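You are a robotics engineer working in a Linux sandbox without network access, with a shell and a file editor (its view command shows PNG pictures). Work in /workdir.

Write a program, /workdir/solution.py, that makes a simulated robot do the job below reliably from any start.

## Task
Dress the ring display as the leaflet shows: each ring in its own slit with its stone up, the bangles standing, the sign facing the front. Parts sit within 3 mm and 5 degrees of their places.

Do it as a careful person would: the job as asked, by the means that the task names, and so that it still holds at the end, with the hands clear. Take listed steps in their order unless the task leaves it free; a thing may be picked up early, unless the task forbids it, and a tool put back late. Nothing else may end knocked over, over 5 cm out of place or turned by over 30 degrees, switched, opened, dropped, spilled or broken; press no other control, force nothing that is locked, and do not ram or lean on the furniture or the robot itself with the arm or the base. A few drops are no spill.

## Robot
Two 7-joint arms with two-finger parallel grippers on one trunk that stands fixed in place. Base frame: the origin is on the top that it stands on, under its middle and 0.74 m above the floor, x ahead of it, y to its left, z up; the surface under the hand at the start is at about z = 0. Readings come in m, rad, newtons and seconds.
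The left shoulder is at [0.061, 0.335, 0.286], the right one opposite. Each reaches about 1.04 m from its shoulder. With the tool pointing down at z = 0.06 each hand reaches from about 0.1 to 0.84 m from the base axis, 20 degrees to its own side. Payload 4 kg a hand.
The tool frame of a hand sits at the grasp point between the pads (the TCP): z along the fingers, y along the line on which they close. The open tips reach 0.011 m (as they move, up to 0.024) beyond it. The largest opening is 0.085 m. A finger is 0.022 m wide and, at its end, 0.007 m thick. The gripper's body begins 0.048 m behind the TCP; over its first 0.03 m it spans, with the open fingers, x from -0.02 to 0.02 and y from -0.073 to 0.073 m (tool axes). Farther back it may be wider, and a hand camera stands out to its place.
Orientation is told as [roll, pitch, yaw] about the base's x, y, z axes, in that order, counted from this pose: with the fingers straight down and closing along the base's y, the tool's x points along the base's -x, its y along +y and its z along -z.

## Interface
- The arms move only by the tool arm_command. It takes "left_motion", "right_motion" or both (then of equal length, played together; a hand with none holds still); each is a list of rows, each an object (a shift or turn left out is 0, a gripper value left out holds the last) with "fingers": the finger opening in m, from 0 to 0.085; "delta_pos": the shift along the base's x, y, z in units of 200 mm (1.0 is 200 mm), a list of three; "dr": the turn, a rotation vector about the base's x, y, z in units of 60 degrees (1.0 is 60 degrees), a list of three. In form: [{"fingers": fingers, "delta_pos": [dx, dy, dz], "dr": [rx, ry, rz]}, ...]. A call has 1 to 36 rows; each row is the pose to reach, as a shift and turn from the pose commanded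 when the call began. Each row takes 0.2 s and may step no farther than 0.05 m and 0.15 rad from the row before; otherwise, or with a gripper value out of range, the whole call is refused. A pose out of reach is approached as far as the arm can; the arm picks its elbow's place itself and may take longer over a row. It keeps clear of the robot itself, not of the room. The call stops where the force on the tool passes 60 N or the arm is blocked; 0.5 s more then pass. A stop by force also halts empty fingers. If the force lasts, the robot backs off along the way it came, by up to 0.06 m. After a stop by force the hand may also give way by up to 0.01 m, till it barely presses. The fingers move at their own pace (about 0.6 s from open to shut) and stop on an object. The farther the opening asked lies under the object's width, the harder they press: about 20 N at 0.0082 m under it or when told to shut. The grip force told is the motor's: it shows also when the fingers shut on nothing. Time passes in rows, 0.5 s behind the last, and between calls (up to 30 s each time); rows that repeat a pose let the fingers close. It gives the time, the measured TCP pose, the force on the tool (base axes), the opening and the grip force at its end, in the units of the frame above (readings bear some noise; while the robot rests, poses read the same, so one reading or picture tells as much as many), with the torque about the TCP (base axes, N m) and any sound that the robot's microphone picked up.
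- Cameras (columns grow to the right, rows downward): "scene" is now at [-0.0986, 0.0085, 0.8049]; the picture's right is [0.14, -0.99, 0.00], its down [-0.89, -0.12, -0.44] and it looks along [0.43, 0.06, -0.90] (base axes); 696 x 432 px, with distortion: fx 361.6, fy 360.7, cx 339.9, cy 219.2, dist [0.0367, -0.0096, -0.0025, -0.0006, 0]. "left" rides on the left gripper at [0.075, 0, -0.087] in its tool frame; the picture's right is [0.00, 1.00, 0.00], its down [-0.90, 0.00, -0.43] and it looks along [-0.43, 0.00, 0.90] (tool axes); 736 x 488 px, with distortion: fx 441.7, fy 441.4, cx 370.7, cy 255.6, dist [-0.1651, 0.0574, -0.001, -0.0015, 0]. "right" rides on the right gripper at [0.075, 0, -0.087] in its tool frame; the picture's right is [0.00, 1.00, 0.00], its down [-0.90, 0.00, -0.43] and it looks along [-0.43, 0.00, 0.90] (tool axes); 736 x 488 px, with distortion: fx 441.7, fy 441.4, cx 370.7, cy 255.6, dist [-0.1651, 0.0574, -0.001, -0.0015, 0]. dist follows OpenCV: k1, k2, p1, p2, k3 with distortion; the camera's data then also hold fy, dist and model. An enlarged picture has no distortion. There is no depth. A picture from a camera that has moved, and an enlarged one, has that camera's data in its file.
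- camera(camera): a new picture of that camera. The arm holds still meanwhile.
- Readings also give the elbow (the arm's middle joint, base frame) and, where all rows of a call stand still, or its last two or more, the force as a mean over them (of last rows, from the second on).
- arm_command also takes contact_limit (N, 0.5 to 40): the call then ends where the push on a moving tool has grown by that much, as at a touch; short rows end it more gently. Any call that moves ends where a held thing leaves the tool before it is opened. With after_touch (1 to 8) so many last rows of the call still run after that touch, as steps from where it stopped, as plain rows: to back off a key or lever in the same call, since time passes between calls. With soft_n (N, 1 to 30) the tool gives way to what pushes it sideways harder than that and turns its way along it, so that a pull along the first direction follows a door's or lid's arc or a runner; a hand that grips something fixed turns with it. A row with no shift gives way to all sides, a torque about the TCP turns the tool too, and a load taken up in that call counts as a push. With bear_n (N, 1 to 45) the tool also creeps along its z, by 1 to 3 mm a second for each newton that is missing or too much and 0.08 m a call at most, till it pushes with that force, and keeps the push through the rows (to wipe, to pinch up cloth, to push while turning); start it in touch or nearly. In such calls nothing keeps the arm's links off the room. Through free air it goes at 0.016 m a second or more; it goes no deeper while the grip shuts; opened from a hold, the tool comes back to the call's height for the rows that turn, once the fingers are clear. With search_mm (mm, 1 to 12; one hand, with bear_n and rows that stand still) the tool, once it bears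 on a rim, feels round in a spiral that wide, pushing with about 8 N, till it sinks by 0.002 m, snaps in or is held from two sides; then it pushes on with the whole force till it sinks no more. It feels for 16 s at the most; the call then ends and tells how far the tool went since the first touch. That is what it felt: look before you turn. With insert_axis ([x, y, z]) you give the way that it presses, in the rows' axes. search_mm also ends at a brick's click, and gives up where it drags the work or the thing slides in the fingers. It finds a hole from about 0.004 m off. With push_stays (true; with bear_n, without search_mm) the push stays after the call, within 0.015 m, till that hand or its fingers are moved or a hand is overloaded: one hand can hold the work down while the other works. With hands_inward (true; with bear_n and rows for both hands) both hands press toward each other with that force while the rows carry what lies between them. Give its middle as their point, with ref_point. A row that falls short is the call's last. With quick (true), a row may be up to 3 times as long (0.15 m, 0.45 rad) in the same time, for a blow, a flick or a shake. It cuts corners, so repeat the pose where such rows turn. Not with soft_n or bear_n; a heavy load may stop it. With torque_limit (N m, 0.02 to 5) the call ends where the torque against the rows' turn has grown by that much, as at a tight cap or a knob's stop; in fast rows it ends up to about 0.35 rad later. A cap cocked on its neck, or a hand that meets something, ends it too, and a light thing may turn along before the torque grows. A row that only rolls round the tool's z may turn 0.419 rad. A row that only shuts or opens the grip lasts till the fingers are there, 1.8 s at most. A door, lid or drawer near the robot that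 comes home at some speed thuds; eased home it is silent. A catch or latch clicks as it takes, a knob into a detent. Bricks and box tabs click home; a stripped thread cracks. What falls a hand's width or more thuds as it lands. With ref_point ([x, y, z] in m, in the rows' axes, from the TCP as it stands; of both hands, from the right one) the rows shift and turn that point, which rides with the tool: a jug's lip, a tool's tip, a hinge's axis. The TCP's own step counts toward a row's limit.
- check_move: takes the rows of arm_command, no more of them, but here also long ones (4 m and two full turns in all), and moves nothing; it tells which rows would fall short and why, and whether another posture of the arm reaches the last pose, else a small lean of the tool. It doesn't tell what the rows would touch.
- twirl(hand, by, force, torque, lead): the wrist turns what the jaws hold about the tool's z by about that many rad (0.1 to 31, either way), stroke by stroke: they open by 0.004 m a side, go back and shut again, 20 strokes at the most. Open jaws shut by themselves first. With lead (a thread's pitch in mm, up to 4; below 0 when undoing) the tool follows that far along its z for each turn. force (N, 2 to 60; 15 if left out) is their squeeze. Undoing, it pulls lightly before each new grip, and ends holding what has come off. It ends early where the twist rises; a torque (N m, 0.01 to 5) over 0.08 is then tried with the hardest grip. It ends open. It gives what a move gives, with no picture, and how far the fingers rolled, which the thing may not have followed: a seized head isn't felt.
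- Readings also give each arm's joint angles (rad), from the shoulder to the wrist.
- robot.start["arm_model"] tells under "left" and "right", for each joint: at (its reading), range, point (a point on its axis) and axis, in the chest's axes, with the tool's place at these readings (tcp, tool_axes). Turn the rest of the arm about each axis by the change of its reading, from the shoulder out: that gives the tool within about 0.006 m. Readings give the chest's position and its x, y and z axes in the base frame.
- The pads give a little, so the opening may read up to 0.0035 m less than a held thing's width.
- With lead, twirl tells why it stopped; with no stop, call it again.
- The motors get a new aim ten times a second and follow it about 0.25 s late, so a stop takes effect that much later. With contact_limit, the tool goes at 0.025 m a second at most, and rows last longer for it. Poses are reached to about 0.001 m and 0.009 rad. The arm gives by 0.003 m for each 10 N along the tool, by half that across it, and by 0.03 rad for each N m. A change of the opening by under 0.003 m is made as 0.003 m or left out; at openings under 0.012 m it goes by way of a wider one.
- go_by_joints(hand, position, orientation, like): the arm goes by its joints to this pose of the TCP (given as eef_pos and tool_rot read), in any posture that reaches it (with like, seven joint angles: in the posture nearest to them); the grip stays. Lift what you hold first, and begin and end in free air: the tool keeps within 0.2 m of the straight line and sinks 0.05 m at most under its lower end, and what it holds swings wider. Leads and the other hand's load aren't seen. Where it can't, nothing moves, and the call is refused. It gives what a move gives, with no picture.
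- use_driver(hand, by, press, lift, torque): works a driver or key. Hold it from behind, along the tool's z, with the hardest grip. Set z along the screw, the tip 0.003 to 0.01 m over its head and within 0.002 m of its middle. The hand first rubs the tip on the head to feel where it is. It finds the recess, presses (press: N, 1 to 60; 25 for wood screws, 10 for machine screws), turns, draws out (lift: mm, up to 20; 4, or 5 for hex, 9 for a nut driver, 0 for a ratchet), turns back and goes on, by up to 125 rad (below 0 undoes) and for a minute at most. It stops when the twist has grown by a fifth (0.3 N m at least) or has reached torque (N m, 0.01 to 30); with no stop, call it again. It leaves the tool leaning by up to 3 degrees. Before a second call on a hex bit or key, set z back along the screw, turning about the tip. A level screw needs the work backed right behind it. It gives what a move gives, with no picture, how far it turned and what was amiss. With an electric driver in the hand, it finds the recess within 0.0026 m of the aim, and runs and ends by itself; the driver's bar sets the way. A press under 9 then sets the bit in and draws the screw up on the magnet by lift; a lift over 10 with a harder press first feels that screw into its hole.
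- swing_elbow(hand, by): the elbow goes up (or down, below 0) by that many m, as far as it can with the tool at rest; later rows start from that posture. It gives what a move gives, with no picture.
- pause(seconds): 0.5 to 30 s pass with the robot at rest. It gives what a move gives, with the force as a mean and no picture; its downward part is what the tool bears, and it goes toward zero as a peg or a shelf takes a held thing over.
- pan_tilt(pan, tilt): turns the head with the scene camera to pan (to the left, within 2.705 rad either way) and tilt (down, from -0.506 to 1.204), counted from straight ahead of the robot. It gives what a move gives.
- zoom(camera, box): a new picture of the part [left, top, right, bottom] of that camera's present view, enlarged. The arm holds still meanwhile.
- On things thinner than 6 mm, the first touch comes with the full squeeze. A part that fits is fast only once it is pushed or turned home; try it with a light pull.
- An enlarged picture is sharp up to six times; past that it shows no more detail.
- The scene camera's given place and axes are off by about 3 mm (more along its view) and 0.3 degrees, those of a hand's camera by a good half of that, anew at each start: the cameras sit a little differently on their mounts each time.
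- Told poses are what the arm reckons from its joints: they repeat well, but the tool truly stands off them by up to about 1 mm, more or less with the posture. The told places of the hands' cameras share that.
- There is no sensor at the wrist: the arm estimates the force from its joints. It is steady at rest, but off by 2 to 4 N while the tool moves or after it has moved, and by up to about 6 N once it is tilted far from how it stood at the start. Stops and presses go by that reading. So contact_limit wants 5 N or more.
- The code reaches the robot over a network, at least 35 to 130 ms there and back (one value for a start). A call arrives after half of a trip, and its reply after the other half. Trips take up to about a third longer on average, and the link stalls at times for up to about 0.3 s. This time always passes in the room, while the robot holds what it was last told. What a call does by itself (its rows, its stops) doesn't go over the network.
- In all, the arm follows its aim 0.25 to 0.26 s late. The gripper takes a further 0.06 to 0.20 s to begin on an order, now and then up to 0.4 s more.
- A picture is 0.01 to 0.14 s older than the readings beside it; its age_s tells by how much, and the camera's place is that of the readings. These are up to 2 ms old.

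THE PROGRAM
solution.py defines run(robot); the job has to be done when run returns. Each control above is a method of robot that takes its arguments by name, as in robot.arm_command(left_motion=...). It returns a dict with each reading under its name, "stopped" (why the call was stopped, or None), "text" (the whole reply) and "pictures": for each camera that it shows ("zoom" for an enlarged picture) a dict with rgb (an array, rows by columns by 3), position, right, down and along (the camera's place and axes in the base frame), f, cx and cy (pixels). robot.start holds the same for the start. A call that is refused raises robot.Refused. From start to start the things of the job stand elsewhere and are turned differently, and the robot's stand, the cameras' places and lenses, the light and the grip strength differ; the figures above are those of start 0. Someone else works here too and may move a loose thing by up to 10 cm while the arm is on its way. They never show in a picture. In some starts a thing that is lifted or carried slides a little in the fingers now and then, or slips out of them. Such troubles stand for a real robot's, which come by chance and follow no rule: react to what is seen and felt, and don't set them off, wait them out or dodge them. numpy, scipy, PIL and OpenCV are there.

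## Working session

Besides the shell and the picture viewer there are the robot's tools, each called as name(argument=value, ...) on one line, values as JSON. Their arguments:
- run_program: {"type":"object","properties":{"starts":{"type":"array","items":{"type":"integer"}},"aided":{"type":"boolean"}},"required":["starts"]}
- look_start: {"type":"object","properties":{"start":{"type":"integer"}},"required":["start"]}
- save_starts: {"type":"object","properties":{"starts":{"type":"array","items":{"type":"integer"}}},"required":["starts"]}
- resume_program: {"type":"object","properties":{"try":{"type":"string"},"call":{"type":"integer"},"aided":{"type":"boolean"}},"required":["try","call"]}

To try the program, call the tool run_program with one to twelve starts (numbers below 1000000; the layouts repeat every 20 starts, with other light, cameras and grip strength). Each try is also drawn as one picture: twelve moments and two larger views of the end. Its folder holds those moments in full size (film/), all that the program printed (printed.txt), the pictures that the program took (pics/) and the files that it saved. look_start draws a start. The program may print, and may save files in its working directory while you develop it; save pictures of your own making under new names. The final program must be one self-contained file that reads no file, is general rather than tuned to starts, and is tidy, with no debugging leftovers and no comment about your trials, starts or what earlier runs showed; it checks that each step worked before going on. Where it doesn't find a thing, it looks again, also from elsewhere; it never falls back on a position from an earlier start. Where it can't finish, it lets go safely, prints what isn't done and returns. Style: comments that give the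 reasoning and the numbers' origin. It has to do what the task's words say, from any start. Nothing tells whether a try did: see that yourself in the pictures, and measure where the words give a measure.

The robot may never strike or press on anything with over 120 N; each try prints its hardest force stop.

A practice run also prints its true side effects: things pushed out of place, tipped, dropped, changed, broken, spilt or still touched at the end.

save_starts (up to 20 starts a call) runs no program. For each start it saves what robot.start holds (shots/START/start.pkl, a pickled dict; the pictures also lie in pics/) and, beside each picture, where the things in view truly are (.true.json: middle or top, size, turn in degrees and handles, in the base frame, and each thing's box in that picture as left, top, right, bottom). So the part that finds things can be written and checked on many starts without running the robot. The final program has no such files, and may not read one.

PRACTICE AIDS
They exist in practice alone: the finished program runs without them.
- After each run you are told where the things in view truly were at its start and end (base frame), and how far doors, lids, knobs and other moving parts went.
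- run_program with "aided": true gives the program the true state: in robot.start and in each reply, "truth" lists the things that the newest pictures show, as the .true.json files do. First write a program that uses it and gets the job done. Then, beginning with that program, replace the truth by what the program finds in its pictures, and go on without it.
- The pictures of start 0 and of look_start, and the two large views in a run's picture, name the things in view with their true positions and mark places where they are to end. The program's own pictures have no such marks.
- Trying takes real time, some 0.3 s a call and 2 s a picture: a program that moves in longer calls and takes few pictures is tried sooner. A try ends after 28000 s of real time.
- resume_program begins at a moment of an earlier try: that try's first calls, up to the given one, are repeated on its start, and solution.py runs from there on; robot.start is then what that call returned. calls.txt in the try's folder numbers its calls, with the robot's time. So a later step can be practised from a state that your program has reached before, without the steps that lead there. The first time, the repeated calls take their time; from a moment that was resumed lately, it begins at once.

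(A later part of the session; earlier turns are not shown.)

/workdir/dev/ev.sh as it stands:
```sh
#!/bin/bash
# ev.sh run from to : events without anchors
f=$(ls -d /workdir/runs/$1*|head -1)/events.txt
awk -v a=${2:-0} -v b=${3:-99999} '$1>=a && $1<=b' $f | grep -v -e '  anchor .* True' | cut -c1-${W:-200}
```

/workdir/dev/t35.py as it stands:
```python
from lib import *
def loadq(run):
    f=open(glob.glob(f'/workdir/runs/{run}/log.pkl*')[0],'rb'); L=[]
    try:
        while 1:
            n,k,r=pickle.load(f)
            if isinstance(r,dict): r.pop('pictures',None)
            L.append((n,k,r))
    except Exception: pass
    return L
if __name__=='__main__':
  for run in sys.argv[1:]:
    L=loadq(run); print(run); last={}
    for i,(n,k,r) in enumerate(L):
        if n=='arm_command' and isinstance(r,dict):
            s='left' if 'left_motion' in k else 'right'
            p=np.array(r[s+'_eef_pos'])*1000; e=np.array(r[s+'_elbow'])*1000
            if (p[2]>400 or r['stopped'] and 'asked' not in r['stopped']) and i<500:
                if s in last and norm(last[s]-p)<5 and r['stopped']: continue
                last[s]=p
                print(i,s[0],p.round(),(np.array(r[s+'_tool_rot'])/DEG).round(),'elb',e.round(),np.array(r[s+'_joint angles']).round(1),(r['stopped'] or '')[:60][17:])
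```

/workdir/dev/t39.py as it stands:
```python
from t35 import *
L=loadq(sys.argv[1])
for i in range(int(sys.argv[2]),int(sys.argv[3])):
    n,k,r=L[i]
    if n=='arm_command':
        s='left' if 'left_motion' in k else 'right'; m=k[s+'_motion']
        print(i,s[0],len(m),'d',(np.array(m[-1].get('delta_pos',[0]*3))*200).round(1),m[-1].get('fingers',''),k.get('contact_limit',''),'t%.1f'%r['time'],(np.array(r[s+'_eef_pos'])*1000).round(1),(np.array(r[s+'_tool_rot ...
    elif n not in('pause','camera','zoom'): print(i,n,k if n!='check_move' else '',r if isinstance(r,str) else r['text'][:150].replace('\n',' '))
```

View /workdir/v/a.png

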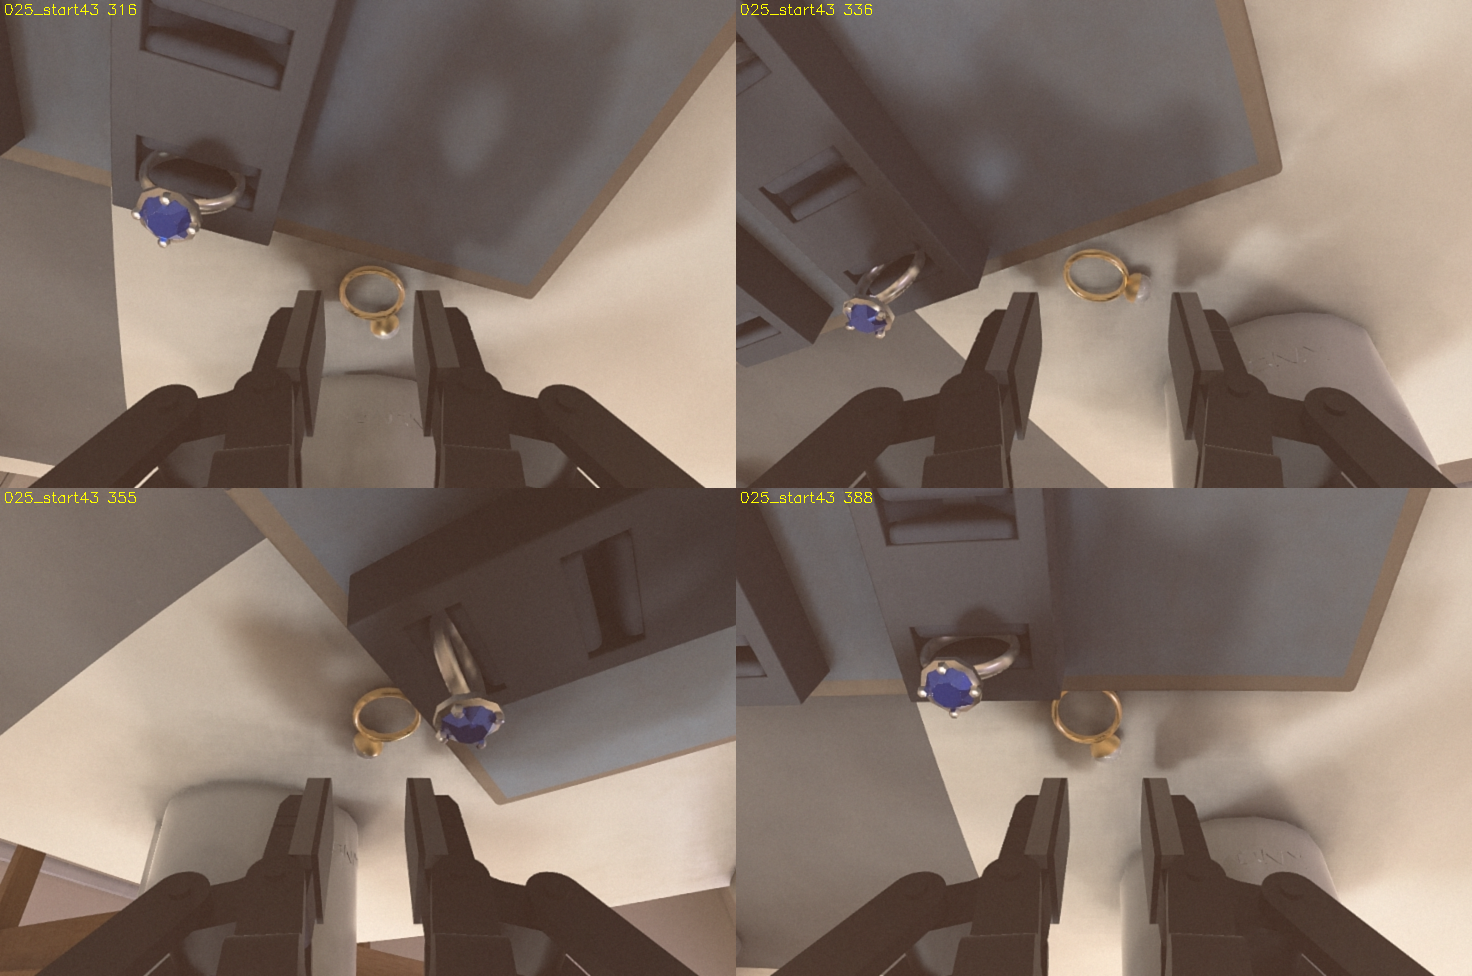

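```bash
cd /workdir; W=200 dev/ev.sh 025_start54 365 440 | grep -v swing; echo ...; W=200 dev/ev.sh 025_start47 388 420| grep -v -e swing; echo ...;  W=260 dev/ev.sh 025_start49 240 262;  W=260 dev/ev.sh 025_start49 418 440; cd dev; python3 t39.py 025_start47 458 462 | cut -c1-330;  python3 t39.py 025_start47 488 492 | cut -c1-330
```

```text
 372  465.2   load d (0.1 -0.0 0.2|0.2 1.3 0.7) *q0.35 c0.82 s0.03 / q0.34 c0.80 s0.03 off (0.4 0.1 21.3|0.4 1.1 0.4)T [243  16  66] tilt 1
 372  465.2   host d (-0.1 0.1 0.0|-0.0 -0.0 0.0) q0.61 c0.50 s0.15
 374  469.4   release off (0.4 0.1 1.2|-0.1 0.1 -0.1) F [ 0.4 -1.2  0.1]
 378  473.7   host d (0.4 0.0 0.0|-0.0 -0.0 0.1) q0.56 c0.69 s0.18
 378  473.7   see purple ring (244.7 15.4 42.3|-2.3 -0.1 0.1) q0.55 c0.67 s0.16 / *q0.54 c0.68 s0.16 m0.41 DONE off (-0.2 0.3 -0.0|-2.3 -0.3 -0.0) T [243  17  46] tilt 2
 378  473.7 TAKE green ring (301.1 -200.9 19.0|17.2 33.5 23.1) left w12 c13.3 C23 tool (305.9 -201.2 52.5|-0.5 13.2 -7.0) -> (280.9 8.3 72.7|0.1 -24.2 155.1) 
 383  478.7   see green ring (300.1 -200.7 22.1|19.3 33.8 28.9) *q0.42 c0.97 s0.11 m0.74  T [ 301 -199   21] tilt 32
 387  481.2   see green ring (300.2 -200.2 21.1|18.0 34.2 26.9) *q0.40 c1.92 s0.20 m0.79  T [ 301 -199   21] tilt 32
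 389  484.9   grasp gap 11.7 err (0.2 0.3 0.1|0.1 -0.0 -0.2)
 391  487.3 PUT green ring (300.5 -200.1 58.6|17.8 34.3 27.0) left w12 c0.0 C3 tool (305.7 -200.1 92.0|-0.5 14.1 -3.5) -> (281.0 8.2 72.5|0.1 -24.2 155.1) 
 400  498.4   load d (0.2 -0.3 0.4|-0.9 -3.9 -0.7) *q0.27 c0.64 s-0.03 / q0.29 c0.62 s-0.01 off (0.2 0.0 21.8|-0.7 -3.8 -0.5)T [262  17  66] tilt 6
 400  498.4   host d (0.0 0.0 0.0|0.0 0.0 0.0) q0.63 c0.63 s0.21
 402  501.8   touch F [1.8 0.1 1.7] off (0.1 -0.1 11.7|0.1 -0.2 -0.1)
 403  502.7 TROUBLE the green ring did not go in
 403  502.7 PUT green ring (265.6 15.3 63.4|0.2 -0.3 -180.0) left w12 c0.0 C2 tool (279.0 8.8 93.6|-0.5 -20.3 156.0) -> (279.3 8.6 73.2|-0.8 -20.3 156.1) 
 411  508.6   load d (-0.3 0.0 0.4|-0.4 -1.1 -0.7) *q0.30 c0.62 s-0.00 / q0.30 c0.60 s-0.00 off (-0.1 0.4 21.2|-0.7 -1.1 -0.7)T [262  17  65] tilt 2
 411  508.6   host d (-0.1 -0.1 0.0|0.0 0.0 0.0) q0.60 c0.58 s0.17
 413  511.9   touch F [ 1.4 -0.5  1.2] off (-0.2 0.4 11.8|-0.0 0.2 0.0)
 414  512.9 TROUBLE the green ring did not go in
 414  512.9 PUT green ring (265.8 14.9 63.1|-0.0 -0.0 -179.8) left w12 c0.0 C2 tool (278.3 8.7 93.2|-0.9 -19.0 156.9) -> (278.4 8.9 73.1|-0.8 -19.1 156.8) 
 421  517.0   load d (0.4 0.7 0.1|2.4 -2.3 0.9) *q0.31 c0.62 s0.00 / q0.32 c0.59 s0.01 off (0.6 1.0 21.0|2.4 -2.1 0.9)T [261  17  64] tilt 1
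 421  517.0   host d (0.0 -0.2 0.0|0.0 0.0 -0.0) q0.60 c0.58 s0.17
 423  521.2   release off (-0.7 0.4 3.4|-0.1 -0.0 0.3) F [ 1.  -0.9  4.2]
 427  526.1   host d (-0.5 0.2 0.0|0.0 0.0 -0.3) q0.54 c0.62 s0.15
 427  526.1   see green ring (265.3 15.1 42.4|-25.2 0.5 179.7) q0.14 c0.72 s-0.13 / *q0.25 c0.71 s-0.04 m0.76 off (0.1 -0.1 0.1|-25.2 0.7 -0.2) T [264  15  46] tilt 24
 427  526.1 TAKE green ring (265.3 15.1 42.4|-25.2 0.5 179.7) left w12 c0.0 C4 tool (269.9 0.3 73.7|25.2 -0.5 -0.3) -> (270.5 15.0 77.7|-0.0 0.2 -0.1) 
 433  535.6   see green ring (265.3 15.0 42.2|-24.8 -0.8 -179.1) q0.44 c0.62 s0.08 / *q0.39 c0.68 s0.06 m0.88 off (0.0 0.0 -0.0|-24.8 -0.6 1.0) T [264  15  46] tilt 24
 438  539.6   see green ring (265.4 15.0 42.3|-24.3 -1.7 -179.6) q0.39 c1.35 s0.11 / *q0.37 c1.36 s0.10 m0.90 off (-0.0 0.0 0.0|-24.3 -1.5 0.5) T [264  15  46] tilt 24
 440  543.6   grasp gap 12.5 err (0.3 0.3 0.4|-0.0 -0.1 0.1)
...
 389  515.8 PUT green ring (275.8 -182.5 54.2|-1.9 -0.2 -0.1) left w12 c0.0 C1 tool (270.7 -181.4 89.1|1.9 0.3 179.9) -> (269.8 19.1 78.0|-0.0 0.4 0.2) 
 398  527.0   load d (-0.0 -0.4 -0.1|-0.3 -0.4 0.3) *q0.36 c0.78 s0.04 / q0.37 c0.75 s0.05 off (0.8 -0.6 21.6|-0.2 -0.3 0.1)T [263  17  68] tilt 1
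 398  527.0   host d (-0.2 -0.1 0.0|-0.0 -0.0 0.0) q0.58 c0.60 s0.17
 401  532.9 TROUBLE the green ring did not go in
 401  532.9 PUT green ring (265.1 18.6 63.7|-0.1 0.0 -179.8) left w12 c0.0 C1 tool (269.8 18.3 98.8|-0.2 -0.2 -0.1) -> (269.4 18.7 78.1|-0.3 -0.0 -0.1) 
 409  538.1   load d (-0.0 -1.1 0.6|-4.7 -0.2 -0.5) *q0.34 c0.75 s0.02 / q0.34 c0.73 s0.02 off (0.2 -1.1 21.2|-4.9 -0.0 -0.5)T [264  17  67] tilt 5
 409  538.1   host d (-0.3 0.0 0.0|-0.0 -0.0 0.1) q0.60 c0.60 s0.18
 411  542.4   release off (0.3 -0.1 0.5|0.0 0.0 -0.1) F [-2.6  0.6  1.6]
 415  546.7   host d (-0.5 -0.1 0.0|0.0 -0.0 -0.0) q0.56 c0.74 s0.19
 415  546.7   see green ring (264.1 19.0 42.5|-1.7 0.8 0.7) q0.58 c0.68 s0.19 / *q0.58 c0.68 s0.18 m0.67 DONE off (0.4 0.1 0.2|-1.7 0.6 0.5) T [264  17  46] tilt 2
 415  546.7 TAKE blue ring (192.5 -246.9 25.6|0.2 -1.7 6.3) left w12 c0.0 C1 tool (186.6 -247.6 60.0|-0.2 1.7 -173.7) -> (289.9 19.0 77.6|-0.0 0.2 0.3) 
...
 240  309.9   see pink ring (144.7 -279.3 25.7|-1.7 -0.8 -0.2) q0.36 c1.44 s0.08 / *q0.35 c1.41 s0.07 m0.91  T [ 141 -285   29] tilt 1
 243  314.7   grasp gap 12.5 err (0.5 0.2 -1.5|0.2 -0.3 0.2)
 245  316.9 PUT pink ring (144.6 -278.6 54.7|-1.6 -0.8 -0.4) left w12 c0.0 C1 tool (145.1 -277.6 91.2|1.7 -11.6 179.3) -> (218.6 -11.2 79.7|-0.6 -11.1 1.0) 
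 246  316.9   check: left hand would fall short: row 1, 2 (row 1: the arm would meet the other arm; short by 0.006 m and 0.0 rad; another posture of the arm reaches the last pose)
 247  316.9   check: left hand would fall short: row 1, 2, 3 (row 1: the arm would meet the other arm; short by 0.014 m and 0.0 rad; another posture of the arm reaches the last pose)
 248  316.9   check: left hand would fall short: row 1, 2, 3 (row 1: the arm would meet the other arm; short by 0.014 m and 0.0 rad; another posture of the arm reaches the last pose)
 249  316.9   check: left hand would fall short: row 1, 2, 3, 4, 5 (row 1: the arm would meet the other arm; short by 0.018 m and 0.0 rad; another posture of the arm reaches the last pose)
 250  316.9   check: left hand would fall short: row 1, 2 (row 1: the arm would meet the other arm; short by 0.014 m and 0.0 rad; another posture of the arm reaches the last pose)
 251  316.9   check: left hand would fall short: row 1, 2, 3, 4, 5, 6 (row 1: the arm would meet the other arm; short by 0.016 m and 0.0 rad; another posture of the arm reaches the last pose)
 252  316.9   check: left hand would fall short: row 1, 2, 3 (row 1: the arm would meet the other arm; short by 0.018 m and 0.0 rad; another posture of the arm reaches the last pose)
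 253  316.9   check: left hand would fall short: row 1, 2, 3, 4 (row 1: the arm would meet the other arm; short by 0.016 m and 0.0 rad; another posture of the arm reaches the last pose)
 254  316.9   check: left hand would fall short: row 1, 2, 3, 4, 5, 6, 7, 8 (row 1: the arm would meet the other arm; short by 0.018 m and 0.0 rad; another posture of the arm reaches the last pose)
 255  316.9   check: left hand would fall short: row 1, 2, 3, 4, 5 (row 1: the arm would meet the other arm; short by 0.018 m and 0.0 rad; another posture of the arm reaches the last pose)
 256  319.6 TROUBLE no way for the left arm
 256  319.6 PUT pink ring (149.7 -278.5 79.4|-1.6 -0.8 -0.3) left w12 c0.0 C5 tool (150.2 -277.5 115.9|1.7 -11.6 179.4) -> (218.6 -11.2 79.7|-0.6 -11.1 1.0) 
 422  528.5   see blue ring (144.6 -344.4 25.5|-2.1 0.0 -0.4) q0.44 c0.65 s0.09 / *q0.41 c0.68 s0.08 m0.62  T [ 141 -350   29] tilt 1
 426  531.6   see blue ring (144.6 -344.5 25.7|-1.8 -0.2 -0.4) q0.40 c1.42 s0.13 / *q0.40 c1.39 s0.13 m0.61  T [ 141 -350   29] tilt 1
 429  536.5   grasp gap 12.5 err (0.2 -0.1 -3.1|0.1 -0.2 -0.0)
 430  537.9 TROUBLE the left arm stopped short: out of reach
 430  537.9 PUT blue ring (144.3 -345.0 39.6|-1.7 -0.2 -0.4) left w12 c0.0 C1 tool (156.9 -344.0 75.2|1.7 -12.0 179.3) -> (252.5 -77.1 77.4|1.7 -13.1 179.4) 
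 437  544.6   load d (-0.6 0.0 -0.4|-0.5 -1.4 -0.1) *q0.33 c0.67 s0.02 / q0.33 c0.66 s0.02 off (0.5 -1.1 21.0|-0.9 -1.4 -0.2)T [236 -84  66] tilt 3
 437  544.6   host d (-0.3 0.1 -0.0|-0.0 -0.0 0.3) q0.54 c0.41 s0.10
 439  549.0   release off (0.0 0.0 0.9|-0.1 -0.3 -0.2) F [0.2 0.1 1.7]
458 l 1 d [0 0 0] 0.0  t603.4 [ 318.4 -311.6   39. ] [-0.1 12.  84. ] gap 70.0 21.0 [-1.2  0.4  0.5] [ 1.2  1.   0.1  1.1 -0.2  0.9  0.6] 
459 l 4 d [ 0.  0. 14.]   t604.8 [ 318.4 -311.8   53.8] [-0.1 12.  84. ] gap 70.0 19.7 [-1.7  1.5 -1.3] [ 1.2  1.   0.1  1.  -0.2  0.9  0.6] 
460 l 2 d [ 0.   0.  22.4]   t605.7 [ 317.7 -311.2   75. ] [-0.1 11.9 84. ] gap 70.0 20.6 [-0.9  1.6  0. ] [ 1.2  1.   0.1  1.  -0.2  0.9  0.6] 
461 check_move  every row is in reach
488 l 1 d [0 0 0] 0.0  t646.4 [ 318.7 -311.8   40. ] [ 0.2 12.  83.9] gap 70.0 20.6 [-3.4  2.3  2.8] [ 1.   1.1 -0.4  1.   0.3  0.9  0.4] 
489 l 4 d [ 0.  0. 14.]   t647.8 [ 318.3 -311.7   53. ] [ 0.2 12.  83.9] gap 70.0 20.4 [-1.6  1.2 -1.3] [ 1.   1.1 -0.4  1.   0.3  0.9  0.4] 
490 l 2 d [ 0.   0.  22.2]   t648.7 [ 318.5 -311.7   75.7] [ 0.2 12.1 84. ] gap 67.7 3.0 [-1.3 -1.  -0.2] [ 1.   1.  -0.4  1.   0.3  1.   0.4] 
491 check_move  every row is in reach
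```

```bash
cd /workdir/dev; cat t43.py; cat t40.py; grep -h -A6 "PUT sign" ../runs/02[2345]*/events.txt | grep -E "load d|touch|see sign|TROUBLE" | cut -c1-150 | head -70
```

```text
from lib import *
L=load('024_start42'); V={v.i:v for v in hand_views(L)}; v=V[323]
b,S=pickle.load(open('/workdir/runs/024_start42/states.pkl','rb')); st=S[323]; rb=None
a=st['arms'][0]; 
arm=Arm(types.SimpleNamespace(start=L[0][2]),'left'); arm.bias=a['bias']; arm.mount=a['mount']; arm.read(L[322][2]); v=arm.view(L[323][2]['pictures']['left'])
pad=Ob(PAD,st['things'][3+3]['pose']); f=fit(PAD,[v],pad.pose,1,1*DEG); pad.pose=f.pose; seat=pad.pose@pose((-31.5,0,10)); ims=[]
for r in (-70,70):
    f=fit(RING,[v],seat@pose(turn=r*DEG*X),(.3,.3,.25),np.array([8,2,1.5])*DEG,[pad],20); print(r,show(inv(seat)@f.pose),f.quality,f.coverage,f.score); ims.append(draw(v,[(RING,f.pose)],crop=15,others=[pad]))
    f=fit(RING,[v],seat@pose(turn=r*DEG*X),1.5,np.array([8,5,5])*DEG,[pad],40); print(r,show(inv(seat)@f.pose),f.quality,f.coverage,f.score); ims.append(draw(v,[(RING,f.pose)],crop=15,others=[pad]))
mont(ims,2)
from t35 import *
import re
for run in sys.argv[1:]:
    L=loadq(run); ev=open(glob.glob(f'/workdir/runs/{run}/events.txt')[0]).read().split('\n')
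    name=None
    for i,l in enumerate(ev):
        m=re.match(r'\s*(\d+)\s+[\d.]+ PUT (.*?) \(',l)
        if m: name=m.group(2); side='left' if ' left ' in l else 'right'
        if 'grasp gap' in l: g0=l.split()[4]
        if 'load d' in l:
            c=int(l.split()[0]); d=re.search(r'load d (\(.*?\))',l).group(1)
            gaps=[]; 
            for j in range(c-1,c+4):
                n,k,r=L[j]
                if n in('arm_command','pause') and isinstance(r,dict) and not 'fingers' in str(k): gaps.append('%.1f'%(1000*r[side+'_finger_gap']))
            nxt=[x for x in ev[i+1:i+7] if 'TROUBLE' in x or ' see ' in x][:1]
            res=nxt and (nxt[0][12:60] if 'TROUBLE' in nxt[0] else re.sub(r'.*m[\d.]+ ','',nxt[0]))
            print(run[-7:],c,name,g0,' '.join(gaps),d,res)
1106 1524.6   load d (-0.1 0.0 -0.4|0.6 0.3 0.2) *q0.74 c0.61 s0.26 / q0.73 c0.64 s0.27 T [356  69 160] tilt 41
1111 1531.0 TROUBLE the sign is not where it was
 682  792.0   load d (-0.3 0.4 0.4|0.5 -0.1 -0.4) *q0.62 c0.32 s0.10 / q0.59 c0.33 s0.09 off (0.3 0.8 22.7|0.5 0.0 -0.1)T [321 -67  86] tilt 0
 684  797.0   touch F [-0.5 -0.2  1.7] off (0.1 0.4 0.1|-0.1 0.1 -0.2)
 688  800.4   see sign (322.6 -68.4 62.7|-0.1 0.4 0.6) q0.65 c0.41 s0.14 / q0.67 c0.40 s0.14 m0.78 DONE off (-0.4 0.2 0.1|-0.1 0.4 0.2) T [320 -68  64
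 631  779.2   load d (0.1 -0.2 0.2|-0.4 -0.2 -0.1) *q0.74 c0.33 s0.14 / q0.74 c0.33 s0.14 off (-0.1 -0.6 22.0|-0.5 0.0 0.0)T [ 320 -169   86] tilt 0
 637  787.8   see sign (313.7 -164.0 62.7|0.0 2.1 0.2) q0.56 c0.49 s0.13 / q0.53 c0.41 s0.08 m0.59 DONE off (0.9 -0.6 0.1|0.0 2.1 0.1) T [ 321 -169   
 511  648.7   load d (-0.1 -0.1 -0.6|0.0 -0.1 0.2) *q0.75 c0.34 s0.15 / q0.75 c0.33 s0.15 off (-0.2 0.4 21.5|0.3 -0.1 0.3)T [320 -17  85] tilt 0
 513  653.7   touch F [-0.1 -1.1  2. ] off (-0.4 -0.1 0.3|0.1 -0.1 -0.0)
 517  657.0   see sign (320.7 -16.5 62.2|0.4 5.0 0.3) *q0.55 c0.72 s0.14 / q0.29 c0.40 s-0.01 m0.82 off (2.9 0.3 -0.4|0.4 5.0 0.3) T [323 -18  63] til
 537  675.2   load d (-0.1 0.1 -0.2|0.1 -0.1 0.3) *q0.64 c0.34 s0.11 / q0.64 c0.34 s0.11 off (-0.9 0.2 21.8|0.0 0.1 0.2)T [319 -18  85] tilt 0
 539  680.3   touch F [-0.1 -0.7  2.2] off (0.0 -0.1 -0.1|0.0 0.2 0.2)
 578  725.2   load d (-0.1 -0.2 0.3|-0.1 0.0 0.3) *q0.68 c0.34 s0.13 / q0.66 c0.33 s0.12 off (-0.2 -0.0 22.2|0.1 0.2 0.3)T [320 -18  86] tilt 0
 580  730.1   touch F [-0.4 -1.5  2.4] off (0.2 -0.3 -0.3|0.1 0.2 0.3)
 584  733.8   see sign (317.9 -17.1 62.6|0.0 -0.1 0.1) q0.70 c0.41 s0.16 / q0.72 c0.40 s0.17 m0.79 DONE off (0.1 -0.2 -0.0|0.0 -0.1 0.1) T [320 -18  6
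 640  757.3   load d (0.2 -0.4 -0.2|-0.2 0.4 0.2) *q0.52 c0.33 s0.07 / q0.54 c0.33 s0.07 off (0.1 -0.3 21.8|-0.4 0.4 0.4)T [320 -68  85] tilt 0
 642  762.5   touch F [1.1 0.7 1.8] off (0.3 0.0 0.2|0.0 -0.0 -0.2)
 646  767.0   see sign (314.3 -67.2 62.7|-0.0 2.7 -0.3) q0.62 c0.42 s0.13 / *q0.58 c0.41 s0.11 m0.55 DONE off (0.2 -0.1 0.1|-0.0 2.7 -0.2) T [321 -68 
 562  752.0   load d (0.5 -0.9 -0.4|-0.3 -0.2 0.7) *q0.55 c0.35 s0.08 / q0.54 c0.36 s0.08 off (-0.3 -0.8 21.4|-0.4 -0.1 0.9)T [ 319 -169   85] tilt 0
 564  755.4   touch F [-0.5 -0.5  3.4] off (0.1 0.3 10.4|0.1 0.0 -0.0)
 565  756.6 TROUBLE the sign did not go in
 572  760.9   load d (-0.1 -0.1 -0.1|-0.1 0.1 -0.2) *q0.66 c0.35 s0.12 / q0.65 c0.34 s0.12 off (0.1 -0.3 21.7|0.1 0.1 -0.3)T [ 319 -168   85] tilt 0
 574  764.4   touch F [ 1.4 -0.2  2.6] off (0.8 0.3 9.7|0.1 0.0 -0.3)
 575  765.6 TROUBLE the sign did not go in
 582  769.9   load d (-0.4 -0.1 -0.1|0.0 0.4 -0.3) *q0.61 c0.33 s0.10 / q0.59 c0.35 s0.10 off (-0.5 0.3 21.6|-0.1 0.3 -0.3)T [ 319 -168   85] tilt 0
 584  773.4   touch F [ 0.8 -0.9  2.6] off (0.4 0.0 9.5|-0.1 -0.1 0.2)
 585  774.6 TROUBLE the sign did not go in
 592  778.9   load d (0.3 0.1 0.0|0.1 -0.3 0.2) *q0.62 c0.34 s0.11 / q0.57 c0.34 s0.09 off (0.1 0.2 22.4|-0.2 -0.4 0.5)T [ 320 -168   86] tilt 0
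 594  783.9   touch F [-0.9  0.2  1.9] off (0.7 -0.6 0.2|-0.1 0.1 -0.0)
 598  788.3   see sign (317.0 -165.2 62.7|0.0 -0.1 -0.9) q0.79 c0.41 s0.19 / *q0.76 c0.40 s0.18 m0.77 DONE off (-0.3 -0.5 0.1|0.0 -0.1 -0.5) T [ 320 -
 595  772.0   load d (0.8 -0.3 -0.3|-0.2 -0.8 0.2) *q0.53 c0.36 s0.07 / q0.53 c0.36 s0.07 off (-0.1 0.2 21.7|-0.2 -0.8 0.2)T [319 -68  85] tilt 0
 597  775.3   touch F [ 0.5 -0.1  0.8] off (-0.3 0.4 10.6|0.1 0.1 0.2)
 598  776.4 TROUBLE the sign did not go in
 605  780.6   load d (-0.4 0.1 -0.0|0.1 0.4 -0.0) *q0.59 c0.35 s0.10 / q0.58 c0.34 s0.09 off (-0.3 0.1 21.5|-0.2 0.6 0.1)T [319 -68  85] tilt 1
 607  785.3   touch F [-2.   1.  -0.6] off (0.7 -0.2 0.4|-0.2 0.0 0.1)
 611  789.6   see sign (311.9 -70.4 62.8|-0.3 -3.7 -0.1) *q0.55 c0.44 s0.09 / q0.49 c0.42 s0.04 m0.82 DONE off (-1.8 -0.2 0.2|-0.3 -3.7 0.1) T [318 -6
 523  654.6   load d (-0.0 -0.2 0.2|-0.2 -0.1 0.2) *q0.65 c0.34 s0.12 / q0.62 c0.34 s0.11 off (0.1 -0.8 21.9|-0.3 -0.1 0.4)T [320 -18  84] tilt 0
 525  659.4   touch F [0.3 1.4 0.5] off (0.2 -0.7 1.3|-0.1 -0.1 -0.0)
 529  663.5   see sign (322.2 -17.3 62.6|-0.1 1.9 0.3) q0.55 c0.50 s0.12 / *q0.57 c0.42 s0.10 m0.56 DONE off (0.7 0.3 0.0|-0.1 1.9 0.3) T [321 -18  64
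 547  679.7   load d (0.3 -1.4 0.6|-1.1 -0.0 -0.6) *q0.58 c0.33 s0.09 / q0.61 c0.35 s0.09 off (-0.5 -1.0 22.3|-0.9 0.3 -0.6)T [ 269 -168   85] tilt 0
 549  684.7   touch F [-1.3  1.3  1.1] off (0.5 -0.6 0.8|-0.1 -0.0 -0.1)
 553  689.1   see sign (272.2 -163.1 62.9|-0.4 -2.7 0.1) *q0.55 c0.42 s0.09 / q0.53 c0.41 s0.06 m0.89 DONE off (-1.7 -0.3 0.3|-0.4 -2.7 0.2) T [ 268 -
 618  751.4   load d (-0.1 -0.1 -0.2|-0.1 0.5 0.5) *q0.65 c0.35 s0.12 / q0.64 c0.35 s0.12 off (0.1 -0.1 21.2|-0.3 0.5 0.8)T [320 -68  85] tilt 0
 620  756.4   touch F [ 0.8 -0.2 -0.3] off (0.2 0.1 0.2|-0.1 -0.0 -0.1)
 624  760.8 TROUBLE the sign is not where it was
 644  779.4   load d (0.3 0.1 0.3|-0.1 -0.1 0.5) *q0.68 c0.35 s0.13 / q0.68 c0.33 s0.13 off (0.3 0.2 22.8|-0.1 0.0 0.6)T [320 -68  86] tilt 0
 646  784.4   touch F [ 1.5  0.1 -0.1] off (0.1 0.6 -0.0|-0.1 0.0 0.0)
 650  788.8   see sign (321.3 -69.1 62.6|-0.0 0.2 0.0) q0.74 c0.41 s0.18 / *q0.75 c0.40 s0.17 m0.74 DONE off (-0.6 0.2 0.0|-0.0 0.2 -0.1) T [320 -68  
```

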